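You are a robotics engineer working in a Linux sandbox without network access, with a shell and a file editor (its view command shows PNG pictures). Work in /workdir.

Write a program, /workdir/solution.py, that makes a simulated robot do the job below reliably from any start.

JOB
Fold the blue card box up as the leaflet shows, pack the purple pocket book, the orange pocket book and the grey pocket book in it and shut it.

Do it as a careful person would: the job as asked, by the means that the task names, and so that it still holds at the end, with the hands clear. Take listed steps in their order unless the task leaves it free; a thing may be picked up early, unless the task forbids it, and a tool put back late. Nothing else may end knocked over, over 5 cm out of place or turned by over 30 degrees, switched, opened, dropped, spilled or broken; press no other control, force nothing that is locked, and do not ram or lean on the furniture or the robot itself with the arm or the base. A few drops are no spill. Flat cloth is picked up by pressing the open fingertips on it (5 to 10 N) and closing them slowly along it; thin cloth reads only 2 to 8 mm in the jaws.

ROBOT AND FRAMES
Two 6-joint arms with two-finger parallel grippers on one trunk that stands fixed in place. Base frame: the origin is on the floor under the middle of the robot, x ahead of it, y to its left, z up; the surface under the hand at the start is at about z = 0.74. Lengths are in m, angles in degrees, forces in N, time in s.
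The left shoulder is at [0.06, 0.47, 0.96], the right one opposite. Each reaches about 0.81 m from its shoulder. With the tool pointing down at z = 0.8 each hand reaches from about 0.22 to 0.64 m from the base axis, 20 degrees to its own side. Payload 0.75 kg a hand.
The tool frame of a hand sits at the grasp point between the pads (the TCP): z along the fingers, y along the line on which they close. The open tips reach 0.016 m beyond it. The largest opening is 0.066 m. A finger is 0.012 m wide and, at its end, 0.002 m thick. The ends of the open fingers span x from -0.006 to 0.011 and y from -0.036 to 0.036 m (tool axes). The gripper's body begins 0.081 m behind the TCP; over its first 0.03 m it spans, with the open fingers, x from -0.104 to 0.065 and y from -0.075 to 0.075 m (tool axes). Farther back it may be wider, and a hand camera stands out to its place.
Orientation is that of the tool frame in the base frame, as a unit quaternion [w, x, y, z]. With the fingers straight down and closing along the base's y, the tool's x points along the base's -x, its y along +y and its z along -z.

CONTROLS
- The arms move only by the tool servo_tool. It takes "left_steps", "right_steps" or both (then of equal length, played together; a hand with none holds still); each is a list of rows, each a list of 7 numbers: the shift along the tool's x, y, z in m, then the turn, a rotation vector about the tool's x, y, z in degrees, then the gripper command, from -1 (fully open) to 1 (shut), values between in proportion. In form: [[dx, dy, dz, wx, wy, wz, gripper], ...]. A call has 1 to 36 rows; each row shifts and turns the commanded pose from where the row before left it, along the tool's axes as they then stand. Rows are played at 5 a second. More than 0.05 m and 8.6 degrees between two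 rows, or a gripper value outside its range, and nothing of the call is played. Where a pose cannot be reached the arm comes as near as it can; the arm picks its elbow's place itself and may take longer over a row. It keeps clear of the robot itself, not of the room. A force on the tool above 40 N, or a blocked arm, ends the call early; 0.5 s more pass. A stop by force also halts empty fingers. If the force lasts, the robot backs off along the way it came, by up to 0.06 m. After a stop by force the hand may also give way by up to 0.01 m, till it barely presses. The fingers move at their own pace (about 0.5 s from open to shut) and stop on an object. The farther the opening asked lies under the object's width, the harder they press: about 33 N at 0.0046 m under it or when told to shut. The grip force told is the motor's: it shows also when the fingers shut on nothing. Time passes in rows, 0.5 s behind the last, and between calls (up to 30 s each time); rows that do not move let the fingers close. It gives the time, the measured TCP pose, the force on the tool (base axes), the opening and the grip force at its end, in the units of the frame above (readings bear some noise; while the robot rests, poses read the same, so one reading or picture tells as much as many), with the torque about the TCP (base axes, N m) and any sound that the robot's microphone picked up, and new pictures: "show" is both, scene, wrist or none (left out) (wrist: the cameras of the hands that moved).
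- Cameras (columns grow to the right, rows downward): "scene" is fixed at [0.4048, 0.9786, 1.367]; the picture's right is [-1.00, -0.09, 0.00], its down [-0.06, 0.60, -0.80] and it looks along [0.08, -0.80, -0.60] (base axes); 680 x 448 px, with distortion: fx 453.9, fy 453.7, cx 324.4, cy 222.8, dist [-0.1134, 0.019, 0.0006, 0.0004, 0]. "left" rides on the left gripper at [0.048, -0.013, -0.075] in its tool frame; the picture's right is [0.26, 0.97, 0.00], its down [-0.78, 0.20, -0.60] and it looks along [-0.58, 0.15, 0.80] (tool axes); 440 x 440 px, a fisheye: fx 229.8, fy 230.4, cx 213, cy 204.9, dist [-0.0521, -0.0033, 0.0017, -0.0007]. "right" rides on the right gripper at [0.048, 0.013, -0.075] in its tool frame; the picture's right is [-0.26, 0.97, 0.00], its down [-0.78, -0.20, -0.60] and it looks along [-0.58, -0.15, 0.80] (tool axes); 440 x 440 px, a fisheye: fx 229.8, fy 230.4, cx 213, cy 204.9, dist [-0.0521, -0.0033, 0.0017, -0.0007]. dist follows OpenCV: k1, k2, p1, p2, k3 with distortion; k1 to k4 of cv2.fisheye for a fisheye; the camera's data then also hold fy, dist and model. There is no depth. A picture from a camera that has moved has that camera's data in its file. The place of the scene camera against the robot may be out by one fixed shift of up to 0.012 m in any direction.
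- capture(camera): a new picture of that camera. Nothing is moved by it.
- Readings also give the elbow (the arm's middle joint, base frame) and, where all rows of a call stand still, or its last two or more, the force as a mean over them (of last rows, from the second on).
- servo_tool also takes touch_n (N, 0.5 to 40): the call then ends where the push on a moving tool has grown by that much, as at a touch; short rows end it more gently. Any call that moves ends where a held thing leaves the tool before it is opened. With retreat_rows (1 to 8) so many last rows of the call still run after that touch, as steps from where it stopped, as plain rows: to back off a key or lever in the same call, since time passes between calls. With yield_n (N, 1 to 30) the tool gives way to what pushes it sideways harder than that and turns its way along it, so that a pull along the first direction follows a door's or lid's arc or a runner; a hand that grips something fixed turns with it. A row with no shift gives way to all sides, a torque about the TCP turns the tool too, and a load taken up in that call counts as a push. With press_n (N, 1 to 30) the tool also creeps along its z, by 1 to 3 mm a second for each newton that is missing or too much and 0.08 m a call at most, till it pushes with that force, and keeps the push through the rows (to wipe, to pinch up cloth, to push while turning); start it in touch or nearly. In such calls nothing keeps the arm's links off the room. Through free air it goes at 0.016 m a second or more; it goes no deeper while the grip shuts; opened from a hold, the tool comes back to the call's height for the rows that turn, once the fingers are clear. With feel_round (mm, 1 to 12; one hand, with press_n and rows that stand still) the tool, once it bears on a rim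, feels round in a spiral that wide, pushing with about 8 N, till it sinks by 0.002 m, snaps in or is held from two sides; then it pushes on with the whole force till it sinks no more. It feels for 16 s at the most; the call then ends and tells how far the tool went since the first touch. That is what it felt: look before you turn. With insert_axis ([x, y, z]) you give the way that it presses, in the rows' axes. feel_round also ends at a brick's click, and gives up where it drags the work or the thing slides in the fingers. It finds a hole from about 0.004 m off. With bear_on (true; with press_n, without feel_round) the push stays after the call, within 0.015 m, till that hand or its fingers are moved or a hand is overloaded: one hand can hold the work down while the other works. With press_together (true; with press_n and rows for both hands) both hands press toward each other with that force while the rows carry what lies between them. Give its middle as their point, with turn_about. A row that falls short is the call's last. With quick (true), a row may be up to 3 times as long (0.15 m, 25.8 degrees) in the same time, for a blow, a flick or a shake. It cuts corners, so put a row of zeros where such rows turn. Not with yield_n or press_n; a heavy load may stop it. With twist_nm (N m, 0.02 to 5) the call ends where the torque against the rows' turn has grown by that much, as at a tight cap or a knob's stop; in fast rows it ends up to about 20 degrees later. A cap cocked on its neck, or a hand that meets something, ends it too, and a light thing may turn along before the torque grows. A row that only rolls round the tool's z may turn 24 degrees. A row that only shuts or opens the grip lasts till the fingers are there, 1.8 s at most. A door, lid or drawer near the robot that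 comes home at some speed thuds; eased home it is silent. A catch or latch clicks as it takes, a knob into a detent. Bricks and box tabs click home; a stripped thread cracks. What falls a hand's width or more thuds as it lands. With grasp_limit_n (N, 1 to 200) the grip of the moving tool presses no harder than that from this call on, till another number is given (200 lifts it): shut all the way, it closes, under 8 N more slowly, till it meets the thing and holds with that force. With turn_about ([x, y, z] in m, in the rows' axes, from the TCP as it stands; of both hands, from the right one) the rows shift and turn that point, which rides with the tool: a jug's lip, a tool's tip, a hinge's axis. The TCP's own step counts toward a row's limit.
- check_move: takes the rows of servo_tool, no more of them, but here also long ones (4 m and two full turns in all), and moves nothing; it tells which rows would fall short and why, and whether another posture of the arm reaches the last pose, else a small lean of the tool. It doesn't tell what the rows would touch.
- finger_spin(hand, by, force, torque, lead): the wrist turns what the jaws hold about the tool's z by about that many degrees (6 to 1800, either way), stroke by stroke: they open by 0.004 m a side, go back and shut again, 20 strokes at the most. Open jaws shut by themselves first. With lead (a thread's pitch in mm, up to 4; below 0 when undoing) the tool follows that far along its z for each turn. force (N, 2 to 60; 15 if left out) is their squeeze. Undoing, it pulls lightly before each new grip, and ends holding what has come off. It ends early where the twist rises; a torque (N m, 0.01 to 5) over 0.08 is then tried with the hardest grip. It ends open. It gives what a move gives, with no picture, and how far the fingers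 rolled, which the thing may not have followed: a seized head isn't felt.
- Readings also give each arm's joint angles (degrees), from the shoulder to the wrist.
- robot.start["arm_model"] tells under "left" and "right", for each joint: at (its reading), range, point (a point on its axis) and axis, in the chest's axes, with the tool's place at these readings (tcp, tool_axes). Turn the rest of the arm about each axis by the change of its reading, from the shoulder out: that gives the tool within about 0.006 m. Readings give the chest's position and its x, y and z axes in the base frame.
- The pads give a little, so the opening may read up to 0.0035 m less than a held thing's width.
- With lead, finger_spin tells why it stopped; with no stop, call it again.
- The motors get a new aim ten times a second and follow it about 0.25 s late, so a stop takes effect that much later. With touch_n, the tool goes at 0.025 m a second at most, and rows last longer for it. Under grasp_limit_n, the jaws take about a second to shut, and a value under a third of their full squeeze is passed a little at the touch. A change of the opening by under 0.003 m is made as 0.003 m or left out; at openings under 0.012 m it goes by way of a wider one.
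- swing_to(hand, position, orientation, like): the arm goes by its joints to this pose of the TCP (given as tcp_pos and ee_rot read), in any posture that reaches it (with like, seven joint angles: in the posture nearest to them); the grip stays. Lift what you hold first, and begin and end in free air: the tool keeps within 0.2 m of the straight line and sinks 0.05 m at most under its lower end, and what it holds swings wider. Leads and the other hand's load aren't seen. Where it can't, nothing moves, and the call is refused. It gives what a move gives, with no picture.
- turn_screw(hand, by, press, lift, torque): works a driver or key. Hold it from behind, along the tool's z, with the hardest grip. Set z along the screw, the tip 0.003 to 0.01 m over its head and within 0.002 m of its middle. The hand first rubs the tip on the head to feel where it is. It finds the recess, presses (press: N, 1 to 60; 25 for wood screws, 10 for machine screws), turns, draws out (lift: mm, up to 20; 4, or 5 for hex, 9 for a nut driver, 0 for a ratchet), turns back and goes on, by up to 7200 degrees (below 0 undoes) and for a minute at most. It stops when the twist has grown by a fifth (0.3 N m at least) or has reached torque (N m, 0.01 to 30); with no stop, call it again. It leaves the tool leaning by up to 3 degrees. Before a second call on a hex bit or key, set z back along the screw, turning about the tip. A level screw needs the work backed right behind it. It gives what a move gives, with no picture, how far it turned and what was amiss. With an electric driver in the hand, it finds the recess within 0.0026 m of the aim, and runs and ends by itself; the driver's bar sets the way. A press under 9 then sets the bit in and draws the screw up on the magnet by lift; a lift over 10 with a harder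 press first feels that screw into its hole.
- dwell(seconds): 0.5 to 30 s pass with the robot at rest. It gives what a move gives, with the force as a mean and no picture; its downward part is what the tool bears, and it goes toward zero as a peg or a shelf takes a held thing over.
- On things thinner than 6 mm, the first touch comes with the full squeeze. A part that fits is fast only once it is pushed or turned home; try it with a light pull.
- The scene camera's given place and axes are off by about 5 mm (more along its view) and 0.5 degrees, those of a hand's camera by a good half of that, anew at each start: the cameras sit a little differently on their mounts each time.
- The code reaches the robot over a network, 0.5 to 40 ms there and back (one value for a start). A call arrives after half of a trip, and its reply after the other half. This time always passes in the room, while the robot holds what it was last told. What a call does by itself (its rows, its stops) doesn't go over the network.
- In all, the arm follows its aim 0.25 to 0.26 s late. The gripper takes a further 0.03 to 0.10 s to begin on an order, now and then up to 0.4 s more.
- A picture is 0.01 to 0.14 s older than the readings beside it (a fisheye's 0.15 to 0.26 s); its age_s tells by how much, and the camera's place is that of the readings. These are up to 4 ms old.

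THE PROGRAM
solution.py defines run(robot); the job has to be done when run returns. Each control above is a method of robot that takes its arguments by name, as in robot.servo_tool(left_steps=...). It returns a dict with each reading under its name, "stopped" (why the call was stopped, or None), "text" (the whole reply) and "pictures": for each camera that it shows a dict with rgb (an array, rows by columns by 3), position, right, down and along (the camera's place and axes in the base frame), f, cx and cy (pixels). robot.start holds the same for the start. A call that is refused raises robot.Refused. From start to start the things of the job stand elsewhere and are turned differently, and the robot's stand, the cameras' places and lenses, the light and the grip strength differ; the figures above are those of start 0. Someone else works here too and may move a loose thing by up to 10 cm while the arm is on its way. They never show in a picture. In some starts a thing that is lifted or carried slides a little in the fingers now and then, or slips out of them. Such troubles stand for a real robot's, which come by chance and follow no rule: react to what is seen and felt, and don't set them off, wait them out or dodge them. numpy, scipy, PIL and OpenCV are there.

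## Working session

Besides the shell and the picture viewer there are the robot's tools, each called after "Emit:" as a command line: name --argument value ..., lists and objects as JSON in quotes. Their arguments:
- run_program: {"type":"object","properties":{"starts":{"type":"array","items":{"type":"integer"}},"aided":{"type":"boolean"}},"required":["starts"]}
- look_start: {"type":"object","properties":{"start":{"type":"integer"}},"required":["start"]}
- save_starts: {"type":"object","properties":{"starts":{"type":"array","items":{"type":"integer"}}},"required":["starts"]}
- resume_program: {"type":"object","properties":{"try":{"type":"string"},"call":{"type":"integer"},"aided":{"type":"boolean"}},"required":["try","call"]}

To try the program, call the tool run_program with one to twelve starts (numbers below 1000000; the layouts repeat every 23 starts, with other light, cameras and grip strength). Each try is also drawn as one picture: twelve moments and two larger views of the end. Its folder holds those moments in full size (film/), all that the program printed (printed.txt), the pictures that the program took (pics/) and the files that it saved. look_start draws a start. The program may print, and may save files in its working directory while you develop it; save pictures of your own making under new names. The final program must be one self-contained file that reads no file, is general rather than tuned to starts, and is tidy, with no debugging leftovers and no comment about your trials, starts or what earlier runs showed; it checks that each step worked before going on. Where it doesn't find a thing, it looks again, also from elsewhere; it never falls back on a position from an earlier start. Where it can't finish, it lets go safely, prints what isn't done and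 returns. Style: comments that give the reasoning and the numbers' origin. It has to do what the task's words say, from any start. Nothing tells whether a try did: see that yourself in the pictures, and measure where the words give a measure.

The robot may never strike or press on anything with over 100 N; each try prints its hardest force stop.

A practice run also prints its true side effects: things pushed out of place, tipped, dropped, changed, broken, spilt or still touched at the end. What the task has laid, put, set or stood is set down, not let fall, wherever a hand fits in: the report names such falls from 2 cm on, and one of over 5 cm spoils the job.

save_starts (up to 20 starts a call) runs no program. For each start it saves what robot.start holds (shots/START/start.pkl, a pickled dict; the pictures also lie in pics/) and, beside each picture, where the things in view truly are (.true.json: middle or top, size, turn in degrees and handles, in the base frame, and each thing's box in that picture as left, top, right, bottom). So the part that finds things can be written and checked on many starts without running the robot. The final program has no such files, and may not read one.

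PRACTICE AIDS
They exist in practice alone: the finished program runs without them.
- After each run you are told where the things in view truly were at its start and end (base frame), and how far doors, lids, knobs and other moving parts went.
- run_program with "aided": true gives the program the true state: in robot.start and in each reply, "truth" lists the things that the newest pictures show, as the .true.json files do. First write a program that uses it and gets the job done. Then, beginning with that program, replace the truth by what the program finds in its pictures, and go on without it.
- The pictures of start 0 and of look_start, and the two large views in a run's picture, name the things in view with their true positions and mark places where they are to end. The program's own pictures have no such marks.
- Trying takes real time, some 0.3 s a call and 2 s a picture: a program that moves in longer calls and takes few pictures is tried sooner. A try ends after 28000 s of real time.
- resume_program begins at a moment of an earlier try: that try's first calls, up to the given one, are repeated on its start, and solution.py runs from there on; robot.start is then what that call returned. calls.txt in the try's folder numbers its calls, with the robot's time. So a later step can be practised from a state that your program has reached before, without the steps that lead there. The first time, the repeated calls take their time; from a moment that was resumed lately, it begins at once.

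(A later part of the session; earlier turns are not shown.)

Emit:
run_program --starts '[127,128,129,130,131,132,133,134,135,136,137,141]'

```text
start 127: the program ran to its end; ended at 2038 s after 1232 calls; force stops 0; side effects: none; picture: runs/105_start127/film.png
truly, at the start (base frame, m): blue card box middle [0.349, 0.143, 0.741], turned -82.0 degrees; purple pocket book middle [0.408, -0.212, 0.748], turned 55.0 degrees; blue card box inside top [0.351, 0.144, 0.743], turned -82.0 degrees; orange pocket book middle [0.516, -0.07, 0.748], turned 139.0 degrees; grey pocket book middle [0.327, -0.466, 0.748], turned -54.0 degrees; blue card box front wall middle [0.261, 0.131, 0.741], turned to -0.0 degrees (shut 90.0, open 0.0); blue card box right front ear middle [0.278, 0.002, 0.741], turned to -0.0 degrees (shut 90.0, open 0.0); blue card box wall top middle [0.234, 0.128, 0.741], turned to -0.0 degrees (shut 90.0, open 0.0); blue card box inner wall middle [0.208, 0.124, 0.741], turned to -0.0 degrees (shut 90.0, open 0.0); blue card box right side middle [0.367, 0.014, 0.741], turned to 0.0 degrees (shut 90.0, open 0.0); letter i block middle [0.278, -0.211, 0.752], turned -85.0 degrees; blue card box back wall middle [0.436, 0.155, 0.741], turned to -0.0 degrees (shut 90.0, open 0.0); blue card box right back ear middle [0.453, 0.026, 0.741], turned to 0.0 degrees (shut 90.0, open 0.0); blue card box left front ear middle [0.242, 0.26, 0.741], turned to -0.0 degrees (shut 90.0, open 0.0); blue card box left side middle [0.331, 0.273, 0.741], turned to 0.0 degrees (shut 90.0, open 0.0); blue card box left back ear middle [0.418, 0.284, 0.741], turned to 0.0 degrees (shut 90.0, open 0.0)
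truly, at the end (base frame, m): blue card box left lid wing middle [0.321, 0.298, 0.77], turned to 90.9 degrees (shut 90.0, open 0.0); blue card box left side middle [0.316, 0.302, 0.766], turned to 90.4 degrees (shut 90.0, open 0.0); letter r block middle [0.508, -0.376, 0.752], turned -93.0 degrees; blue card box lid middle [0.345, 0.2, 0.787], turned to 94.5 degrees (shut 90.0, open 0.0); blue card box wall top middle [0.279, 0.185, 0.789], turned to 94.3 degrees (shut 90.0, open 0.0); letter i block middle [0.278, -0.211, 0.752], turned -85.0 degrees; blue card box back wall middle [0.402, 0.212, 0.766], turned to 87.5 degrees (shut 90.0, open 0.0); blue card box lid flap middle [0.287, 0.187, 0.766], turned to 85.2 degrees (shut 90.0, open 0.0); blue card box inner wall middle [0.283, 0.186, 0.765], turned to 84.8 degrees (shut 90.0, open 0.0); blue card box front wall middle [0.276, 0.184, 0.766], turned to 89.4 degrees (shut 90.0, open 0.0); iron type frame middle [0.558, -0.529, 0.75], turned -94.0 degrees; star block middle [0.578, -0.38, 0.752], turned -92.0 degrees
truly, parts that move: blue card box front wall turns from 90 (shut) to 0 (open) degrees: -0 at the start, -0.1 to 90.5 on the way, 89.4 at the end; blue card box right front ear turns from 90 (shut) to 0 (open) degrees: -0 at the start, -73 to 151.3 on the way, 89.6 at the end; blue card box wall top turns from 90 (shut) to 0 (open) degrees: -0 at the start, -0 to 138.7 on the way, 94.3 at the end; blue card box inner wall turns from 90 (shut) to 0 (open) degrees: -0 at the start, -1.2 to 108.3 on the way, 84.8 at the end; blue card box right side turns from 90 (shut) to 0 (open) degrees: 0 at the start, 0 to 159.3 on the way, 91 at the end; blue card box back wall turns from 90 (shut) to 0 (open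) degrees: -0 at the start, -0.6 to 90.5 on the way, 87.5 at the end; blue card box right back ear turns from 90 (shut) to 0 (open) degrees: 0 at the start, -73 to 151.9 on the way, 89.5 at the end; blue card box left front ear turns from 90 (shut) to 0 (open) degrees: -0 at the start, -63.4 to 151.5 on the way, 89.6 at the end

start 128: the program ran to its end; ended at 1636 s after 964 calls; force stops 0; side effects: none; picture: runs/105_start128/film.png
truly, at the start (base frame, m): blue card box middle [0.465, 0.32, 0.741], turned -75.0 degrees; purple pocket book middle [0.555, 0.058, 0.748], turned 29.0 degrees; blue card box inside top [0.466, 0.321, 0.743], turned -75.0 degrees; orange pocket book middle [0.42, 0.051, 0.748], turned 103.0 degrees; grey pocket book middle [0.446, -0.092, 0.748], turned 93.0 degrees; letter i block middle [0.272, -0.062, 0.752], turned -86.0 degrees; blue card box front wall middle [0.379, 0.298, 0.741], turned to -0.0 degrees (shut 90.0, open 0.0); blue card box wall top middle [0.353, 0.291, 0.741], turned to -0.0 degrees (shut 90.0, open 0.0); blue card box inner wall middle [0.327, 0.284, 0.741], turned to -0.0 degrees (shut 90.0, open 0.0); blue card box right front ear middle [0.411, 0.171, 0.741], turned to -0.0 degrees (shut 90.0, open 0.0); blue card box left front ear middle [0.344, 0.423, 0.741], turned to -0.0 degrees (shut 90.0, open 0.0); blue card box right side middle [0.498, 0.194, 0.741], turned to 0.0 degrees (shut 90.0, open 0.0); blue card box left side middle [0.431, 0.446, 0.741], turned to 0.0 degrees (shut 90.0, open 0.0); blue card box back wall middle [0.55, 0.343, 0.741], turned to -0.0 degrees (shut 90.0, open 0.0); letter r block middle [0.499, -0.231, 0.752], turned -94.0 degrees;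 blue card box right back ear middle [0.583, 0.216, 0.741], turned to 0.0 degrees (shut 90.0, open 0.0)
truly, at the end (base frame, m): blue card box inside top [0.353, 0.229, 0.743], turned -77.0 degrees; blue card box left lid wing middle [0.334, 0.33, 0.77], turned to 88.1 degrees (shut 90.0, open 0.0); blue card box left side middle [0.328, 0.332, 0.766], turned to 90.4 degrees (shut 90.0, open 0.0); blue card box lid middle [0.359, 0.23, 0.787], turned to 94.4 degrees (shut 90.0, open 0.0); blue card box wall top middle [0.292, 0.215, 0.789], turned to 94.9 degrees (shut 90.0, open 0.0); blue card box lid flap middle [0.3, 0.217, 0.766], turned to 85.2 degrees (shut 90.0, open 0.0); blue card box inner wall middle [0.296, 0.216, 0.765], turned to 84.2 degrees (shut 90.0, open 0.0); blue card box front wall middle [0.289, 0.214, 0.766], turned to 89.4 degrees (shut 90.0, open 0.0); blue card box back wall middle [0.415, 0.243, 0.766], turned to 87.5 degrees (shut 90.0, open 0.0); iron type frame middle [0.546, -0.386, 0.75], turned -95.0 degrees; letter r block middle [0.499, -0.231, 0.752], turned -94.0 degrees; blue card box right lid wing middle [0.379, 0.131, 0.77], turned to 91.9 degrees (shut 90.0, open 0.0); blue card box right side middle [0.375, 0.125, 0.766], turned to 90.3 degrees (shut 90.0, open 0.0)
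truly, parts that move: blue card box front wall turns from 90 (shut) to 0 (open) degrees: -0 at the start, -0.1 to 90.5 on the way, 89.4 at the end; blue card box wall top turns from 90 (shut) to 0 (open) degrees: -0 at the start, -0 to 146.4 on the way, 94.9 at the end; blue card box inner wall turns from 90 (shut) to 0 (open) degrees: -0 at the start, -1.2 to 109.5 on the way, 84.2 at the end; blue card box right front ear turns from 90 (shut) to 0 (open) degrees: -0 at the start, -38 to 151.4 on the way, 89.6 at the end; blue card box left front ear turns from 90 (shut) to 0 (open) degrees: -0 at the start, -63.2 to 150.4 on the way, 89.6 at the end; blue card box right side turns from 90 (shut) to 0 (open) degrees: 0 at the start, 0 to 151.1 on the way, 90.3 at the end; blue card box left side turns from 90 (shut) to 0 (open) degrees: 0 at the start, 0 to 156.2 on the way, 90.4 at the end; blue card box back wall turns from 90 (shut) to 0 (open) degrees: -0 at the start, -0.7 to 90.5 on the way, 87.5 at the end

start 129: the program ran to its end; ended at 1696 s after 971 calls; force stops 0; side effects: none; picture: runs/105_start129/film.png
truly, at the start (base frame, m): blue card box middle [0.425, 0.301, 0.741], turned 73.0 degrees; purple pocket book middle [0.338, 0.038, 0.748], turned 99.0 degrees; blue card box inside top [0.424, 0.301, 0.743], turned 73.0 degrees; orange pocket book middle [0.564, -0.091, 0.748], turned -144.0 degrees; grey pocket book middle [0.414, -0.266, 0.748], turned 4.0 degrees; blue card box left back ear middle [0.304, 0.201, 0.741], turned to 0.0 degrees (shut 90.0, open 0.0); blue card box left side middle [0.388, 0.176, 0.741], turned to 0.0 degrees (shut 90.0, open 0.0); blue card box back wall middle [0.341, 0.326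, 0.741], turned to -0.0 degrees (shut 90.0, open 0.0); blue card box left lid wing middle [0.224, 0.236, 0.741], turned to 0.0 degrees (shut 90.0, open 0.0); blue card box left front ear middle [0.474, 0.15, 0.741], turned to -0.0 degrees (shut 90.0, open 0.0); blue card box lid middle [0.261, 0.35, 0.741], turned to -0.0 degrees (shut 90.0, open 0.0); letter i block middle [0.303, -0.101, 0.752], turned -78.0 degrees; blue card box front wall middle [0.51, 0.276, 0.741], turned to -0.0 degrees (shut 90.0, open 0.0); blue card box wall top middle [0.536, 0.268, 0.741], turned to -0.0 degrees (shut 90.0, open 0.0); blue card box inner wall middle [0.562, 0.26, 0.741], turned to -0.0 degrees (shut 90.0, open 0.0); blue card box lid flap middle [0.186, 0.372, 0.741], turned to -0.0 degrees (shut 90.0, open 0.0)
truly, at the end (base frame, m): blue card box left lid wing middle [0.313, 0.309, 0.771], turned to 94.2 degrees (shut 90.0, open 0.0); blue card box left side middle [0.308, 0.313, 0.766], turned to 91.0 degrees (shut 90.0, open 0.0); blue card box lid middle [0.339, 0.212, 0.789], turned to 93.2 degrees (shut 90.0, open 0.0); blue card box wall top middle [0.273, 0.196, 0.789], turned to 93.7 degrees (shut 90.0, open 0.0); blue card box lid flap middle [0.281, 0.198, 0.768], turned to 86.4 degrees (shut 90.0, open 0.0); blue card box back wall middle [0.396, 0.225, 0.766], turned to 87.4 degrees (shut 90.0, open 0.0); blue card box inner wall middle [0.277, 0.197, 0.766], turned to 85.5 degrees (shut 90.0, open 0.0); blue card box front wall middle [0.27, 0.195, 0.766], turned to 89.4 degrees (shut 90.0, open 0.0)
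truly, parts that move: blue card box left back ear turns from 90 (shut) to 0 (open) degrees: 0 at the start, -69.8 to 152.5 on the way, 89.5 at the end; blue card box left side turns from 90 (shut) to 0 (open) degrees: 0 at the start, 0 to 158.2 on the way, 91 at the end; blue card box back wall turns from 90 (shut) to 0 (open) degrees: -0 at the start, -0.7 to 90.5 on the way, 87.4 at the end; blue card box left lid wing turns from 90 (shut) to 0 (open) degrees: 0 at the start, 0 to 161.5 on the way, 94.2 at the end; blue card box left front ear turns from 90 (shut) to 0 (open) degrees: -0 at the start, -69.8 to 150.8 on the way, 89.6 at the end; blue card box lid turns from 90 (shut) to 0 (open) degrees: -0 at the start, -0.1 to 93.2 on the way, 93.2 at the end; blue card box front wall turns from 90 (shut) to 0 (open) degrees: -0 at the start, -0.1 to 90.5 on the way, 89.4 at the end; blue card box wall top turns from 90 (shut) to 0 (open) degrees: -0 at the start, -0 to 138.6 on the way, 93.7 at the end

start 130: the program ran to its end; ended at 1675 s after 971 calls; force stops 0; side effects: none; picture: runs/105_start130/film.png
truly, at the start (base frame, m): blue card box middle [0.377, 0.317, 0.741], turned -68.0 degrees; purple pocket book middle [0.536, -0.058, 0.748], turned -52.0 degrees; blue card box inside top [0.378, 0.318, 0.743], turned -68.0 degrees; orange pocket book middle [0.344, -0.131, 0.748], turned -32.0 degrees; grey pocket book middle [0.377, 0.072, 0.748], turned -61.0 degrees; letter i block middle [0.295, -0.025, 0.752], turned -81.0 degrees; blue card box front wall middle [0.295, 0.285, 0.741], turned to -0.0 degrees (shut 90.0, open 0.0); blue card box wall top middle [0.269, 0.274, 0.741], turned to -0.0 degrees (shut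 90.0, open 0.0); blue card box right front ear middle [0.342, 0.163, 0.741], turned to -0.0 degrees (shut 90.0, open 0.0); blue card box inner wall middle [0.244, 0.264, 0.741], turned to -0.0 degrees (shut 90.0, open 0.0); blue card box back wall middle [0.459, 0.35, 0.741], turned to -0.0 degrees (shut 90.0, open 0.0); blue card box left side middle [0.328, 0.439, 0.741], turned to 0.0 degrees (shut 90.0, open 0.0); blue card box left front ear middle [0.245, 0.405, 0.741], turned to -0.0 degrees (shut 90.0, open 0.0); blue card box right side middle [0.425, 0.196, 0.741], turned to 0.0 degrees (shut 90.0, open 0.0); letter r block middle [0.534, -0.177, 0.752], turned -89.0 degrees; blue card box left back ear middle [0.41, 0.471, 0.741], turned to 0.0 degrees (shut 90.0, open 0.0)
truly, at the end (base frame, m): blue card box inside top [0.339, 0.211, 0.743], turned -77.0 degrees; blue card box left lid wing middle [0.319, 0.311, 0.77], turned to 92.0 degrees (shut 90.0, open 0.0); blue card box left side middle [0.313, 0.315, 0.766], turned to 90.5 degrees (shut 90.0, open 0.0); blue card box lid middle [0.344, 0.213, 0.788], turned to 93.9 degrees (shut 90.0, open 0.0); blue card box wall top middle [0.277, 0.197, 0.789], turned to 94.2 degrees (shut 90.0, open 0.0); blue card box lid flap middle [0.286, 0.199, 0.767], turned to 85.7 degrees (shut 90.0, open 0.0); blue card box inner wall middle [0.281, 0.198, 0.765], turned to 85.0 degrees (shut 90.0, open 0.0); blue card box back wall middle [0.4, 0.225, 0.766], turned to 87.5 degrees (shut 90.0, open 0.0); blue card box front wall middle [0.274, 0.197, 0.766], turned to 89.4 degrees (shut 90.0, open 0.0); iron type frame middle [0.592, -0.328, 0.75], turned -90.0 degrees
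truly, parts that move: blue card box front wall turns from 90 (shut) to 0 (open) degrees: -0 at the start, -0.1 to 90.5 on the way, 89.4 at the end; blue card box wall top turns from 90 (shut) to 0 (open) degrees: -0 at the start, -0 to 141.7 on the way, 94.2 at the end; blue card box right front ear turns from 90 (shut) to 0 (open) degrees: -0 at the start, -71.6 to 151.8 on the way, 89.6 at the end; blue card box inner wall turns from 90 (shut) to 0 (open) degrees: -0 at the start, -1 to 109.8 on the way, 85 at the end; blue card box back wall turns from 90 (shut) to 0 (open) degrees: -0 at the start, -0.6 to 90.5 on the way, 87.5 at the end; blue card box left side turns from 90 (shut) to 0 (open) degrees: 0 at the start, 0 to 157.6 on the way, 90.5 at the end; blue card box left front ear turns from 90 (shut) to 0 (open) degrees: -0 at the start, -68.1 to 151.5 on the way, 89.6 at the end; blue card box right side turns from 90 (shut) to 0 (open) degrees: 0 at the start, 0 to 158.8 on the way, 90.8 at the end

start 131: the program ran to its end; ended at 1731 s after 1028 calls; force stops 1, the hardest at 40 N; side effects: none; picture: runs/105_start131/film.png
truly, at the start (base frame, m): blue card box middle [0.428, 0.298, 0.741], turned -71.0 degrees; purple pocket book middle [0.341, 0.031, 0.748], turned 13.0 degrees; blue card box inside top [0.43, 0.299, 0.743], turned -71.0 degrees; orange pocket book middle [0.505, 0.063, 0.748], turned -110.0 degrees; grey pocket book middle [0.333, -0.239, 0.748], turned -87.0 degrees; letter i block middle [0.279, -0.06, 0.752], turned -82.0 degrees; blue card box right front ear middle [0.384, 0.146, 0.741], turned to -0.0 degrees (shut 90.0, open 0.0); blue card box wall top middle [0.318, 0.262, 0.741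], turned to -0.0 degrees (shut 90.0, open 0.0); blue card box front wall middle [0.344, 0.27, 0.741], turned to -0.0 degrees (shut 90.0, open 0.0); blue card box inner wall middle [0.293, 0.253, 0.741], turned to -0.0 degrees (shut 90.0, open 0.0); letter r block middle [0.517, -0.214, 0.752], turned -90.0 degrees; blue card box left front ear middle [0.301, 0.393, 0.741], turned to -0.0 degrees (shut 90.0, open 0.0); blue card box right side middle [0.47, 0.174, 0.741], turned to 0.0 degrees (shut 90.0, open 0.0); blue card box left side middle [0.386, 0.422, 0.741], turned to 0.0 degrees (shut 90.0, open 0.0); star block middle [0.587, -0.215, 0.752], turned -89.0 degrees; blue card box back wall middle [0.512, 0.326, 0.741], turned to -0.0 degrees (shut 90.0, open 0.0)
truly, at the end (base frame, m): blue card box inside top [0.34, 0.181, 0.743], turned -66.0 degrees; blue card box left lid wing middle [0.302, 0.276, 0.768], turned to 91.0 degrees (shut 90.0, open 0.0); blue card box left side middle [0.296, 0.278, 0.766], turned to 90.5 degrees (shut 90.0, open 0.0); blue card box lid middle [0.345, 0.183, 0.786], turned to 95.6 degrees (shut 90.0, open 0.0); blue card box back wall middle [0.398, 0.206, 0.766], turned to 87.6 degrees (shut 90.0, open 0.0); blue card box wall top middle [0.282, 0.156, 0.789], turned to 94.9 degrees (shut 90.0, open 0.0); blue card box inner wall middle [0.286, 0.157, 0.765], turned to 84.4 degrees (shut 90.0, open 0.0); blue card box lid flap middle [0.29, 0.159, 0.763], turned to 83.8 degrees (shut 90.0, open 0.0); blue card box front wall middle [0.279, 0.155, 0.766], turned to 89.4 degrees (shut 90.0, open 0.0); iron type frame middle [0.574, -0.365, 0.75], turned -91.0 degrees; letter r block middle [0.517, -0.214, 0.752], turned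 -90.0 degrees
truly, parts that move: blue card box right front ear turns from 90 (shut) to 0 (open) degrees: -0 at the start, -70.2 to 151.2 on the way, 89.6 at the end; blue card box wall top turns from 90 (shut) to 0 (open) degrees: -0 at the start, -0 to 140 on the way, 94.9 at the end; blue card box front wall turns from 90 (shut) to 0 (open) degrees: -0 at the start, -0 to 89.9 on the way, 89.4 at the end; blue card box inner wall turns from 90 (shut) to 0 (open) degrees: -0 at the start, -1.1 to 108.2 on the way, 84.4 at the end; blue card box left front ear turns from 90 (shut) to 0 (open) degrees: -0 at the start, -75.5 to 151 on the way, 89.6 at the end; blue card box right side turns from 90 (shut) to 0 (open) degrees: 0 at the start, 0 to 158.3 on the way, 91.2 at the end; blue card box left side turns from 90 (shut) to 0 (open) degrees: 0 at the start, 0 to 159.9 on the way, 90.5 at the end; blue card box back wall turns from 90 (shut) to 0 (open) degrees: -0 at the start, -0.7 to 90.5 on the way, 87.6 at the end

start 132: the program ran to its end; ended at 1824 s after 1070 calls; force stops 0; side effects: none; picture: runs/105_start132/film.png
truly, at the start (base frame, m): blue card box middle [0.417, 0.372, 0.741], turned -91.0 degrees; purple pocket book middle [0.361, 0.101, 0.748], turned -139.0 degrees; blue card box inside top [0.418, 0.372, 0.743], turned -91.0 degrees; orange pocket book middle [0.441, -0.141, 0.748], turned -100.0 degrees; grey pocket book middle [0.461, 0.009, 0.748], turned -170.0 degrees; blue card box front wall middle [0.328, 0.374, 0.741], turned to -0.0 degrees (shut 90.0, open 0.0); blue card box wall top middle [0.301, 0.374, 0.741], turned to -0.0 degrees (shut 90.0, open 0.0); blue card box inner wall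 middle [0.274, 0.374, 0.741], turned to -0.0 degrees (shut 90.0, open 0.0); letter i block middle [0.307, -0.075, 0.752], turned -76.0 degrees; blue card box right front ear middle [0.325, 0.243, 0.741], turned to -0.0 degrees (shut 90.0, open 0.0); blue card box right side middle [0.415, 0.241, 0.741], turned to 0.0 degrees (shut 90.0, open 0.0); blue card box back wall middle [0.505, 0.371, 0.741], turned to -0.0 degrees (shut 90.0, open 0.0); blue card box left front ear middle [0.329, 0.504, 0.741], turned to -0.0 degrees (shut 90.0, open 0.0); blue card box left side middle [0.419, 0.503, 0.741], turned to 0.0 degrees (shut 90.0, open 0.0); blue card box right back ear middle [0.502, 0.24, 0.741], turned to 0.0 degrees (shut 90.0, open 0.0); blue card box left back ear middle [0.506, 0.501, 0.741], turned to 0.0 degrees (shut 90.0, open 0.0)
truly, at the end (base frame, m): blue card box inside top [0.34, 0.215, 0.743], turned -77.0 degrees; blue card box left lid wing middle [0.319, 0.315, 0.77], turned to 91.4 degrees (shut 90.0, open 0.0); blue card box left side middle [0.313, 0.318, 0.766], turned to 90.0 degrees (shut 90.0, open 0.0); blue card box lid middle [0.345, 0.217, 0.788], turned to 93.9 degrees (shut 90.0, open 0.0); blue card box wall top middle [0.279, 0.201, 0.789], turned to 94.9 degrees (shut 90.0, open 0.0); blue card box back wall middle [0.402, 0.23, 0.766], turned to 87.5 degrees (shut 90.0, open 0.0); blue card box lid flap middle [0.287, 0.203, 0.767], turned to 85.8 degrees (shut 90.0, open 0.0); blue card box inner wall middle [0.283, 0.202, 0.765], turned to 84.2 degrees (shut 90.0, open 0.0); blue card box front wall middle [0.276, 0.2, 0.766], turned to 89.4 degrees (shut 90.0, open 0.0); blue card box right lid wing middle [0.367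, 0.117, 0.77], turned to 89.5 degrees (shut 90.0, open 0.0)
truly, parts that move: blue card box front wall turns from 90 (shut) to 0 (open) degrees: -0 at the start, -0.1 to 90.7 on the way, 89.4 at the end; blue card box wall top turns from 90 (shut) to 0 (open) degrees: -0 at the start, -0 to 140.1 on the way, 94.9 at the end; blue card box inner wall turns from 90 (shut) to 0 (open) degrees: -0 at the start, -1.1 to 109.2 on the way, 84.2 at the end; blue card box right front ear turns from 90 (shut) to 0 (open) degrees: -0 at the start, -57.3 to 152.9 on the way, 89.6 at the end; blue card box right side turns from 90 (shut) to 0 (open) degrees: 0 at the start, 0 to 154.8 on the way, 90.8 at the end; blue card box back wall turns from 90 (shut) to 0 (open) degrees: -0 at the start, -0.7 to 90.5 on the way, 87.5 at the end; blue card box left front ear turns from 90 (shut) to 0 (open) degrees: -0 at the start, -59.8 to 152.8 on the way, 89.6 at the end; blue card box left side turns from 90 (shut) to 0 (open) degrees: 0 at the start, 0 to 155.2 on the way, 90 at the end

start 133: the program ran to its end; ended at 1893 s after 1127 calls; force stops 0; side effects: none; picture: runs/105_start133/film.png
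truly, at the start (base frame, m): blue card box middle [0.409, 0.296, 0.741], turned -115.0 degrees; purple pocket book middle [0.482, 0.013, 0.748], turned 72.0 degrees; blue card box inside top [0.41, 0.295, 0.743], turned -115.0 degrees; orange pocket book middle [0.461, -0.087, 0.748], turned -134.0 degrees; grey pocket book middle [0.306, -0.133, 0.748], turned -102.0 degrees; letter i block middle [0.272, -0.043, 0.752], turned -84.0 degrees; blue card box right side middle [0.353, 0.177, 0.741], turned to 0.0 degrees (shut 90.0, open 0.0); blue card box front wall middle [0.329, 0.333, 0.741], turned to -0.0 degrees (shut 90.0, open 0.0); blue card box right front ear middle [0.272, 0.216, 0.741], turned to -0.0 degrees (shut 90.0, open 0.0); blue card box back wall middle [0.489, 0.258, 0.741], turned to -0.0 degrees (shut 90.0, open 0.0); blue card box right back ear middle [0.432, 0.14, 0.741], turned to 0.0 degrees (shut 90.0, open 0.0); blue card box wall top middle [0.304, 0.345, 0.741], turned to -0.0 degrees (shut 90.0, open 0.0); blue card box inner wall middle [0.28, 0.356, 0.741], turned to -0.0 degrees (shut 90.0, open 0.0); letter r block middle [0.503, -0.206, 0.752], turned -92.0 degrees; blue card box left side middle [0.464, 0.414, 0.741], turned to 0.0 degrees (shut 90.0, open 0.0); blue card box lid middle [0.564, 0.223, 0.741], turned to -0.0 degrees (shut 90.0, open 0.0)
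truly, at the end (base frame, m): blue card box inside top [0.34, 0.234, 0.743], turned -77.0 degrees; blue card box left lid wing middle [0.32, 0.335, 0.77], turned to 88.9 degrees (shut 90.0, open 0.0); blue card box left side middle [0.315, 0.337, 0.766], turned to 91.3 degrees (shut 90.0, open 0.0); blue card box lid middle [0.345, 0.235, 0.788], turned to 94.0 degrees (shut 90.0, open 0.0); blue card box wall top middle [0.279, 0.22, 0.789], turned to 94.9 degrees (shut 90.0, open 0.0); blue card box lid flap middle [0.287, 0.222, 0.767], turned to 85.7 degrees (shut 90.0, open 0.0); blue card box inner wall middle [0.283, 0.221, 0.765], turned to 84.3 degrees (shut 90.0, open 0.0); blue card box front wall middle [0.276, 0.22, 0.766], turned to 89.4 degrees (shut 90.0, open 0.0); blue card box back wall middle [0.402, 0.248, 0.766], turned to 87.4 degrees (shut 90.0, open 0.0); iron type frame middle [0.555, -0.359, 0.75], turned -93.0 degrees; blue card box right side middle [0.362, 0.13, 0.766], turned to 90.5 degrees (shut 90.0, open 0.0); letter r block middle [0.503, -0.206, 0.752], turned -92.0 degrees
truly, parts that move: blue card box right side turns from 90 (shut) to 0 (open) degrees: 0 at the start, 0 to 158.3 on the way, 90.5 at the end; blue card box front wall turns from 90 (shut) to 0 (open) degrees: -0 at the start, -0.1 to 90.5 on the way, 89.4 at the end; blue card box right front ear turns from 90 (shut) to 0 (open) degrees: -0 at the start, -70.1 to 149.5 on the way, 89.6 at the end; blue card box back wall turns from 90 (shut) to 0 (open) degrees: -0 at the start, -0.6 to 90.5 on the way, 87.4 at the end; blue card box right back ear turns from 90 (shut) to 0 (open) degrees: 0 at the start, -70 to 151.4 on the way, 89.4 at the end; blue card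 box wall top turns from 90 (shut) to 0 (open) degrees: -0 at the start, -0 to 142.1 on the way, 94.9 at the end; blue card box inner wall turns from 90 (shut) to 0 (open) degrees: -0 at the start, -1.3 to 109.9 on the way, 84.3 at the end; blue card box left side turns from 90 (shut) to 0 (open) degrees: 0 at the start, 0 to 157.9 on the way, 91.3 at the end

start 134: the program ran to its end; ended at 1714 s after 963 calls; force stops 0; side effects: none; picture: runs/105_start134/film.png
truly, at the start (base frame, m): blue card box middle [0.387, 0.118, 0.741], turned -48.0 degrees; purple pocket book middle [0.559, -0.207, 0.748], turned -47.0 degrees; blue card box inside top [0.389, 0.119, 0.743], turned -48.0 degrees; orange pocket book middle [0.555, -0.081, 0.748], turned -122.0 degrees; grey pocket book middle [0.438, -0.147, 0.748], turned -170.0 degrees; letter i block middle [0.324, -0.253, 0.752], turned -74.0 degrees; blue card box front wall middle [0.322, 0.059, 0.741], turned to -0.0 degrees (shut 90.0, open 0.0); blue card box wall top middle [0.301, 0.041, 0.741], turned to -0.0 degrees (shut 90.0, open 0.0); blue card box inner wall middle [0.281, 0.023, 0.741], turned to -0.0 degrees (shut 90.0, open 0.0); blue card box left front ear middle [0.233, 0.155, 0.741], turned to -0.0 degrees (shut 90.0, open 0.0); blue card box left side middle [0.3, 0.215, 0.741], turned to 0.0 degrees (shut 90.0, open 0.0); blue card box right front ear middle [0.407, -0.039, 0.741], turned to -0.0 degrees (shut 90.0, open 0.0); blue card box back wall middle [0.453, 0.177, 0.741], turned to -0.0 degrees (shut 90.0, open 0.0); blue card box left back ear middle [0.365, 0.274, 0.741], turned to 0.0 degrees (shut 90.0, open 0.0); blue card box right side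 middle [0.475, 0.021, 0.741], turned to 0.0 degrees (shut 90.0, open 0.0); blue card box right back ear middle [0.54, 0.079, 0.741], turned to 0.0 degrees (shut 90.0, open 0.0)
truly, at the end (base frame, m): blue card box middle [0.354, 0.226, 0.742], turned -80.0 degrees; blue card box inside top [0.356, 0.227, 0.743], turned -80.0 degrees; blue card box left lid wing middle [0.342, 0.326, 0.769], turned to 94.4 degrees (shut 90.0, open 0.0); blue card box left side middle [0.336, 0.331, 0.766], turned to 91.0 degrees (shut 90.0, open 0.0); blue card box wall top middle [0.294, 0.216, 0.789], turned to 94.9 degrees (shut 90.0, open 0.0); blue card box lid middle [0.361, 0.228, 0.787], turned to 94.8 degrees (shut 90.0, open 0.0); letter i block middle [0.324, -0.253, 0.752], turned -74.0 degrees; blue card box lid flap middle [0.302, 0.217, 0.765], turned to 83.9 degrees (shut 90.0, open 0.0); blue card box inner wall middle [0.298, 0.217, 0.765], turned to 85.0 degrees (shut 90.0, open 0.0); blue card box front wall middle [0.291, 0.215, 0.766], turned to 89.5 degrees (shut 90.0, open 0.0); blue card box back wall middle [0.419, 0.238, 0.766], turned to 87.5 degrees (shut 90.0, open 0.0); letter r block middle [0.58, -0.374, 0.752], turned -82.0 degrees; blue card box right side middle [0.373, 0.121, 0.766], turned to 89.8 degrees (shut 90.0, open 0.0)
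truly, parts that move: blue card box front wall turns from 90 (shut) to 0 (open) degrees: -0 at the start, -0.1 to 90.5 on the way, 89.5 at the end; blue card box wall top turns from 90 (shut) to 0 (open) degrees: -0 at the start, -0 to 141.6 on the way, 94.9 at the end; blue card box inner wall turns from 90 (shut) to 0 (open) degrees: -0 at the start, -1.1 to 108.5 on the way, 85 at the end; blue card box left front ear turns from 90 (shut) to 0 (open) degrees: -0 at the start, -68.1 to 150.9 on the way, 89.6 at the end; blue card box left side turns from 90 (shut) to 0 (open) degrees: 0 at the start, 0 to 157.6 on the way, 91 at the end; blue card box right front ear turns from 90 (shut) to 0 (open) degrees: -0 at the start, -69.9 to 152.2 on the way, 89.6 at the end; blue card box back wall turns from 90 (shut) to 0 (open) degrees: -0 at the start, -0.7 to 90.5 on the way, 87.5 at the end; blue card box left back ear turns from 90 (shut) to 0 (open) degrees: 0 at the start, -68.1 to 149.3 on the way, 89.5 at the end

start 135: the program ran to its end; ended at 1740 s after 1015 calls; force stops 0; side effects: none; picture: runs/105_start135/film.png
truly, at the start (base frame, m): blue card box middle [0.443, 0.271, 0.741], turned -84.0 degrees; purple pocket book middle [0.506, 0.022, 0.748], turned 116.0 degrees; blue card box inside top [0.444, 0.271, 0.743], turned -84.0 degrees; orange pocket book middle [0.348, -0.025, 0.748], turned 118.0 degrees; grey pocket book middle [0.581, -0.19, 0.748], turned 175.0 degrees; letter i block middle [0.338, -0.141, 0.752], turned -76.0 degrees; blue card box front wall middle [0.355, 0.262, 0.741], turned to -0.0 degrees (shut 90.0, open 0.0); blue card box wall top middle [0.327, 0.259, 0.741], turned to -0.0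 degrees (shut 90.0, open 0.0); blue card box left side middle [0.429, 0.401, 0.741], turned to 0.0 degrees (shut 90.0, open 0.0); blue card box back wall middle [0.53, 0.28, 0.741], turned to -0.0 degrees (shut 90.0, open 0.0); blue card box left front ear middle [0.339, 0.391, 0.741], turned to -0.0 degrees (shut 90.0, open 0.0); blue card box inner wall middle [0.301, 0.256, 0.741], turned to -0.0 degrees (shut 90.0, open 0.0); blue card box left back ear middle [0.516, 0.41, 0.741], turned to 0.0 degrees (shut 90.0, open 0.0); blue card box right side middle [0.456, 0.141, 0.741], turned to 0.0 degrees (shut 90.0, open 0.0); blue card box right front ear middle [0.367, 0.132, 0.741], turned to -0.0 degrees (shut 90.0, open 0.0); blue card box lid middle [0.613, 0.289, 0.741], turned to -0.0 degrees (shut 90.0, open 0.0)
truly, at the end (base frame, m): blue card box inside top [0.345, 0.234, 0.743], turned -81.0 degrees; blue card box left lid wing middle [0.333, 0.336, 0.77], turned to 89.7 degrees (shut 90.0, open 0.0); blue card box left side middle [0.328, 0.339, 0.766], turned to 90.8 degrees (shut 90.0, open 0.0); blue card box wall top middle [0.283, 0.225, 0.789], turned to 92.8 degrees (shut 90.0, open 0.0); blue card box lid middle [0.35, 0.235, 0.788], turned to 94.1 degrees (shut 90.0, open 0.0); blue card box inner wall middle [0.287, 0.225, 0.766], turned to 86.4 degrees (shut 90.0, open 0.0); blue card box front wall middle [0.28, 0.224, 0.766], turned to 89.4 degrees (shut 90.0, open 0.0); blue card box back wall middle [0.408, 0.244, 0.766], turned to 87.5 degrees (shut 90.0, open 0.0); letter i block middle [0.338, -0.141, 0.752], turned -76.0 degrees; blue card box right side middle [0.359, 0.129, 0.766], turned to 90.3 degrees (shut 90.0, open 0.0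)
truly, parts that move: blue card box front wall turns from 90 (shut) to 0 (open) degrees: -0 at the start, -0.1 to 90.5 on the way, 89.4 at the end; blue card box wall top turns from 90 (shut) to 0 (open) degrees: -0 at the start, -0 to 141.6 on the way, 92.8 at the end; blue card box left side turns from 90 (shut) to 0 (open) degrees: 0 at the start, 0 to 157.4 on the way, 90.8 at the end; blue card box back wall turns from 90 (shut) to 0 (open) degrees: -0 at the start, -0.6 to 90.5 on the way, 87.5 at the end; blue card box left front ear turns from 90 (shut) to 0 (open) degrees: -0 at the start, -67.4 to 153 on the way, 89.6 at the end; blue card box inner wall turns from 90 (shut) to 0 (open) degrees: -0 at the start, -1.1 to 110.3 on the way, 86.4 at the end; blue card box left back ear turns from 90 (shut) to 0 (open) degrees: 0 at the start, -67.3 to 152 on the way, 89.5 at the end; blue card box right side turns from 90 (shut) to 0 (open) degrees: 0 at the start, 0 to 158.5 on the way, 90.3 at the end

start 136: the program ran to its end; ended at 1800 s after 1073 calls; force stops 0; side effects: none; picture: runs/105_start136/film.png
truly, at the start (base frame, m): blue card box middle [0.499, 0.335, 0.741], turned 107.0 degrees; purple pocket book middle [0.458, -0.039, 0.748], turned 88.0 degrees; blue card box inside top [0.497, 0.335, 0.743], turned 107.0 degrees; orange pocket book middle [0.578, 0.107, 0.748], turned 177.0 degrees; grey pocket book middle [0.358, -0.144, 0.748], turned 144.0 degrees; blue card box lid middle [0.335, 0.286, 0.741], turned to 0.0 degrees (shut 90.0, open 0.0); blue card box back wall middle [0.414, 0.31, 0.741], turned to -0.0 degrees (shut 90.0, open 0.0); blue card box lid flap middle [0.259, 0.263, 0.741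], turned to 0.0 degrees (shut 90.0, open 0.0); blue card box right lid wing middle [0.297, 0.399, 0.741], turned to 0.0 degrees (shut 90.0, open 0.0); blue card box left lid wing middle [0.367, 0.17, 0.741], turned to 0.0 degrees (shut 90.0, open 0.0); blue card box right back ear middle [0.377, 0.435, 0.741], turned to 0.0 degrees (shut 90.0, open 0.0); blue card box left back ear middle [0.452, 0.185, 0.741], turned to 0.0 degrees (shut 90.0, open 0.0); blue card box right side middle [0.461, 0.46, 0.741], turned to 0.0 degrees (shut 90.0, open 0.0); blue card box left side middle [0.536, 0.21, 0.741], turned to 0.0 degrees (shut 90.0, open 0.0); letter i block middle [0.282, 0.028, 0.752], turned -88.0 degrees; blue card box front wall middle [0.583, 0.361, 0.741], turned to -0.0 degrees (shut 90.0, open 0.0)
truly, at the end (base frame, m): blue card box left lid wing middle [0.32, 0.326, 0.771], turned to 90.9 degrees (shut 90.0, open 0.0); blue card box left side middle [0.315, 0.329, 0.766], turned to 91.1 degrees (shut 90.0, open 0.0); blue card box lid middle [0.348, 0.228, 0.789], turned to 93.2 degrees (shut 90.0, open 0.0); blue card box wall top middle [0.282, 0.212, 0.789], turned to 94.9 degrees (shut 90.0, open 0.0); blue card box back wall middle [0.404, 0.242, 0.766], turned to 87.4 degrees (shut 90.0, open 0.0); blue card box inner wall middle [0.285, 0.212, 0.765], turned to 84.5 degrees (shut 90.0, open 0.0); blue card box front wall middle [0.278, 0.211, 0.766], turned to 89.4 degrees (shut 90.0, open 0.0); iron type frame middle [0.546, -0.305, 0.75], turned -97.0 degrees; blue card box right side middle [0.367, 0.123, 0.766], turned to 89.9 degrees (shut 90.0, open 0.0)
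truly, parts that move: blue card box lid turns from 90 (shut) to 0 (open) degrees: 0 at the start, -0.1 to 93.2 on the way, 93.2 at the end; blue card box back wall turns from 90 (shut) to 0 (open) degrees: -0 at the start, -0.6 to 90.5 on the way, 87.4 at the end; blue card box lid flap turns from 90 (shut) to 0 (open) degrees: 0 at the start, 0 to 106.1 on the way, 86.1 at the end; blue card box right lid wing turns from 90 (shut) to 0 (open) degrees: 0 at the start, 0 to 153.1 on the way, 87.8 at the end; blue card box left lid wing turns from 90 (shut) to 0 (open) degrees: 0 at the start, 0 to 158.6 on the way, 90.9 at the end; blue card box right back ear turns from 90 (shut) to 0 (open) degrees: 0 at the start, -67 to 150.9 on the way, 89.4 at the end; blue card box left back ear turns from 90 (shut) to 0 (open) degrees: 0 at the start, -69.7 to 151.1 on the way, 89.5 at the end; blue card box right side turns from 90 (shut) to 0 (open) degrees: 0 at the start, -0.1 to 157.3 on the way, 89.9 at the end

start 137: the program ran to its end; ended at 1944 s after 1145 calls; force stops 1, the hardest at 40 N; side effects: none; picture: runs/105_start137/film.png
truly, at the start (base frame, m): blue card box middle [0.397, 0.185, 0.741], turned -86.0 degrees; purple pocket book middle [0.469, -0.091, 0.748], turned -103.0 degrees; blue card box inside top [0.398, 0.185, 0.743], turned -86.0 degrees; orange pocket book middle [0.344, -0.14, 0.748], turned 75.0 degrees; grey pocket book middle [0.592, -0.212, 0.748], turned -157.0 degrees; blue card box front wall middle [0.308, 0.179, 0.741], turned to -0.0 degrees (shut 90.0, open 0.0); blue card box right side middle [0.405, 0.055, 0.741], turned to 0.0 degrees (shut 90.0, open 0.0); blue card box back wall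 middle [0.485, 0.191, 0.741], turned to -0.0 degrees (shut 90.0, open 0.0); blue card box wall top middle [0.281, 0.178, 0.741], turned to -0.0 degrees (shut 90.0, open 0.0); blue card box right front ear middle [0.315, 0.049, 0.741], turned to -0.0 degrees (shut 90.0, open 0.0); blue card box inner wall middle [0.254, 0.176, 0.741], turned to -0.0 degrees (shut 90.0, open 0.0); blue card box right back ear middle [0.492, 0.06, 0.741], turned to 0.0 degrees (shut 90.0, open 0.0); blue card box left side middle [0.388, 0.315, 0.741], turned to 0.0 degrees (shut 90.0, open 0.0); letter i block middle [0.262, -0.199, 0.752], turned -87.0 degrees; blue card box left front ear middle [0.298, 0.31, 0.741], turned to -0.0 degrees (shut 90.0, open 0.0); blue card box lid middle [0.567, 0.196, 0.741], turned to -0.0 degrees (shut 90.0, open 0.0)
truly, at the end (base frame, m): blue card box middle [0.339, 0.238, 0.741], turned -80.0 degrees; blue card box inside top [0.341, 0.238, 0.743], turned -80.0 degrees; blue card box left lid wing middle [0.327, 0.338, 0.77], turned to 94.2 degrees (shut 90.0, open 0.0); blue card box left side middle [0.321, 0.343, 0.766], turned to 90.9 degrees (shut 90.0, open 0.0); blue card box wall top middle [0.279, 0.228, 0.789], turned to 94.8 degrees (shut 90.0, open 0.0); blue card box lid middle [0.346, 0.239, 0.788], turned to 93.9 degrees (shut 90.0, open 0.0); letter r block middle [0.485, -0.374, 0.752], turned -95.0 degrees; blue card box lid flap middle [0.287, 0.229, 0.767], turned to 85.5 degrees (shut 90.0, open 0.0); blue card box inner wall middle [0.283, 0.229, 0.765], turned to 84.5 degrees (shut 90.0, open 0.0); blue card box front wall middle [0.276, 0.227, 0.766], turned to 89.4 degrees (shut 90.0, open 0.0); blue card box back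 wall middle [0.403, 0.249, 0.766], turned to 87.5 degrees (shut 90.0, open 0.0); iron type frame middle [0.529, -0.529, 0.75], turned -96.0 degrees; letter i block middle [0.262, -0.199, 0.752], turned -87.0 degrees; star block middle [0.554, -0.381, 0.752], turned -94.0 degrees; blue card box right side middle [0.357, 0.133, 0.766], turned to 89.8 degrees (shut 90.0, open 0.0); letter i block middle [0.624, -0.388, 0.752], turned -95.0 degrees
truly, parts that move: blue card box front wall turns from 90 (shut) to 0 (open) degrees: -0 at the start, -0.1 to 90.5 on the way, 89.4 at the end; blue card box right side turns from 90 (shut) to 0 (open) degrees: 0 at the start, 0 to 158.7 on the way, 89.8 at the end; blue card box back wall turns from 90 (shut) to 0 (open) degrees: -0 at the start, -0.6 to 90.5 on the way, 87.5 at the end; blue card box wall top turns from 90 (shut) to 0 (open) degrees: -0 at the start, -0 to 137.1 on the way, 94.8 at the end; blue card box right front ear turns from 90 (shut) to 0 (open) degrees: -0 at the start, -71.3 to 151.6 on the way, 89.6 at the end; blue card box inner wall turns from 90 (shut) to 0 (open) degrees: -0 at the start, -3 to 109.7 on the way, 84.5 at the end; blue card box right back ear turns from 90 (shut) to 0 (open) degrees: 0 at the start, -71.2 to 151.9 on the way, 89.4 at the end; blue card box left side turns from 90 (shut) to 0 (open) degrees: 0 at the start, 0 to 157.6 on the way, 90.9 at the end

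start 141: the program ran to its end; ended at 2164 s after 1248 calls; force stops 0; side effects: none; picture: runs/105_start141/film.png
truly, at the start (base frame, m): blue card box middle [0.443, 0.251, 0.741], turned -75.0 degrees; purple pocket book middle [0.375, 0.045, 0.748], turned 65.0 degrees; blue card box inside top [0.445, 0.251, 0.743], turned -75.0 degrees; orange pocket book middle [0.491, 0.015, 0.748], turned 159.0 degrees; grey pocket book middle [0.587, -0.202, 0.748], turned 128.0 degrees; blue card box back wall middle [0.528, 0.274, 0.741], turned to -0.0 degrees (shut 90.0, open 0.0); letter i block middle [0.343, -0.133, 0.752], turned -86.0 degrees; blue card box left back ear middle [0.493, 0.4, 0.741], turned to 0.0 degrees (shut 90.0, open 0.0); blue card box left side middle [0.409, 0.377, 0.741], turned to 0.0 degrees (shut 90.0, open 0.0); blue card box lid middle [0.608, 0.296, 0.741], turned to -0.0 degrees (shut 90.0, open 0.0); blue card box left lid wing middle [0.579, 0.412, 0.741], turned to 0.0 degrees (shut 90.0, open 0.0); blue card box front wall middle [0.358, 0.227, 0.741], turned to -0.0 degrees (shut 90.0, open 0.0); blue card box left front ear middle [0.322, 0.353, 0.741], turned to -0.0 degrees (shut 90.0, open 0.0); blue card box wall top middle [0.332, 0.22, 0.741], turned to -0.0 degrees (shut 90.0, open 0.0); blue card box right back ear middle [0.562, 0.148, 0.741], turned to 0.0 degrees (shut 90.0, open 0.0); blue card box right side middle [0.478, 0.125, 0.741], turned to 0.0 degrees (shut 90.0, open 0.0)
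truly, at the end (base frame, m): blue card box inside top [0.416, 0.216, 0.743], turned -73.0 degrees; blue card box left side middle [0.383, 0.316, 0.766], turned to 91.2 degrees (shut 90.0, open 0.0); blue card box left lid wing middle [0.39, 0.313, 0.769], turned to 94.4 degrees (shut 90.0, open 0.0); blue card box wall top middle [0.356, 0.197, 0.789], turned to 94.8 degrees (shut 90.0, open 0.0); blue card box lid middle [0.421, 0.217, 0.787], turned to 95.3 degrees (shut 90.0, open 0.0); blue card box inner wall middle [0.36, 0.198, 0.765], turned to 84.3 degrees (shut 90.0, open 0.0); blue card box front wall middle [0.353, 0.196, 0.766], turned to 89.4 degrees (shut 90.0, open 0.0); blue card box lid flap middle [0.364, 0.199, 0.764], turned to 84.3 degrees (shut 90.0, open 0.0); blue card box back wall middle [0.477, 0.234, 0.766], turned to 87.6 degrees (shut 90.0, open 0.0); letter r block middle [0.568, -0.304, 0.752], turned -94.0 degrees; iron type frame middle [0.614, -0.459, 0.75], turned -95.0 degrees; letter i block middle [0.343, -0.133, 0.752], turned -86.0 degrees
truly, parts that move: blue card box back wall turns from 90 (shut) to 0 (open) degrees: -0 at the start, -0.6 to 90.5 on the way, 87.6 at the end; blue card box left back ear turns from 90 (shut) to 0 (open) degrees: 0 at the start, -66.7 to 150.5 on the way, 89.5 at the end; blue card box left side turns from 90 (shut) to 0 (open) degrees: 0 at the start, 0 to 157.2 on the way, 91.2 at the end; blue card box lid turns from 90 (shut) to 0 (open) degrees: -0 at the start, -0.1 to 95.3 on the way, 95.3 at the end; blue card box left lid wing turns from 90 (shut) to 0 (open) degrees: 0 at the start, 0 to 160.5 on the way, 94.4 at the end; blue card box front wall turns from 90 (shut) to 0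 (open) degrees: -0 at the start, -0.1 to 90.2 on the way, 89.4 at the end; blue card box left front ear turns from 90 (shut) to 0 (open) degrees: -0 at the start, -66.7 to 149.5 on the way, 89.6 at the end; blue card box wall top turns from 90 (shut) to 0 (open) degrees: -0 at the start, -0 to 138.6 on the way, 94.8 at the end
```

```bash
cd /workdir; cat cs.py; python3 cs.py '105*'; wc -c runs/105*/printed.txt | tail -13; grep -v -E "s (servo_tool|dwell|capture)$" runs/105_start131/calls.txt runs/105_start137/calls.txt | head
```

```text
import glob,cv2,numpy as np,sys
D=sorted(glob.glob('runs/'+sys.argv[1])); ims=[]
for d in D:
    P=sorted(glob.glob(d+'/pics/*_left.png'),key=lambda p:int(p.split('/')[-1].split('_')[0]))
    col=np.vstack([cv2.imread(p)[20:330,40:400] for p in P[-2:]]); cv2.putText(col,d.split('start')[1],(5,25),0,0.9,(255,255,255),2); ims.append(col)
n=(len(ims)+1)//2; ims+=[0*ims[0]]*(2*n-len(ims))
S=np.vstack([np.hstack(ims[:n]),np.hstack(ims[n:])]); cv2.imwrite('v/a.png',cv2.resize(S,None,fx=.8,fy=.8,interpolation=cv2.INTER_AREA))
0 runs/105_start127/printed.txt
0 runs/105_start128/printed.txt
0 runs/105_start129/printed.txt
0 runs/105_start130/printed.txt
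0 runs/105_start131/printed.txt
0 runs/105_start132/printed.txt
0 runs/105_start133/printed.txt
0 runs/105_start134/printed.txt
0 runs/105_start135/printed.txt
0 runs/105_start136/printed.txt
0 runs/105_start137/printed.txt
0 runs/105_start141/printed.txt
0 total
```

View /workdir/v/a.png

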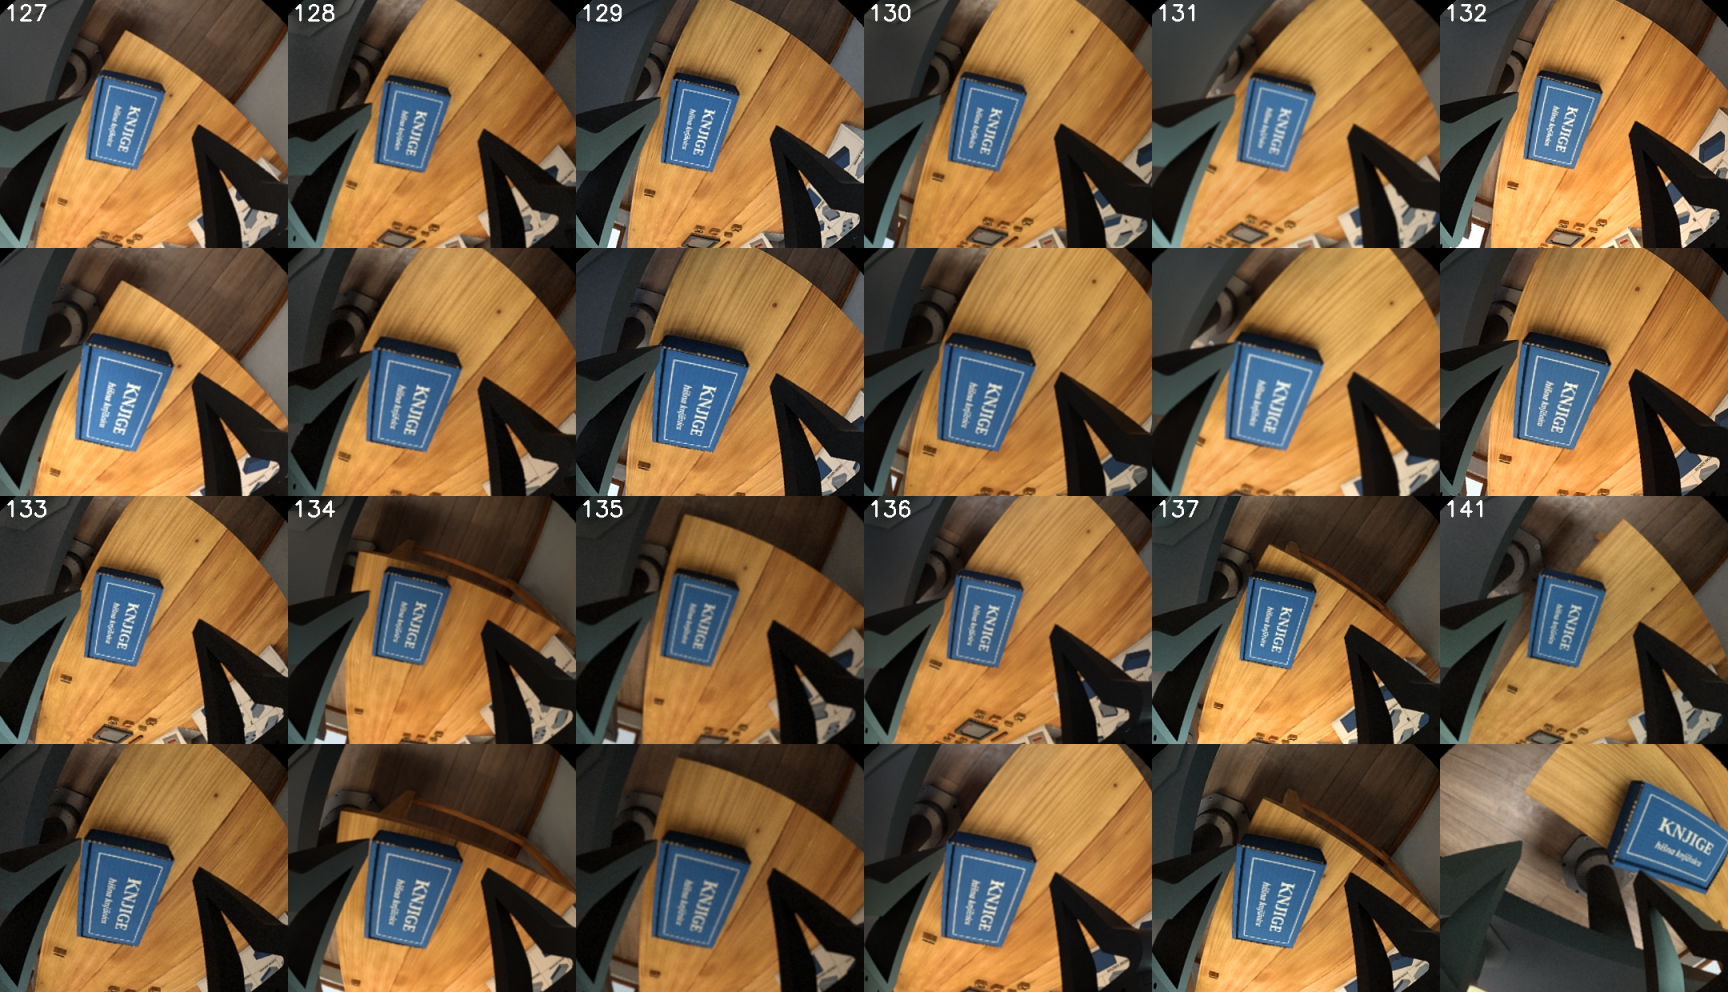

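```bash
cd /workdir; sed -i 's/for p in P\[-2:\]/for p in [P[int(k)] for k in (sys.argv[2:] or (-3,-1))]/' cs.py; python3 cs.py '105*' -4 -3
```

```text
(no output)
```

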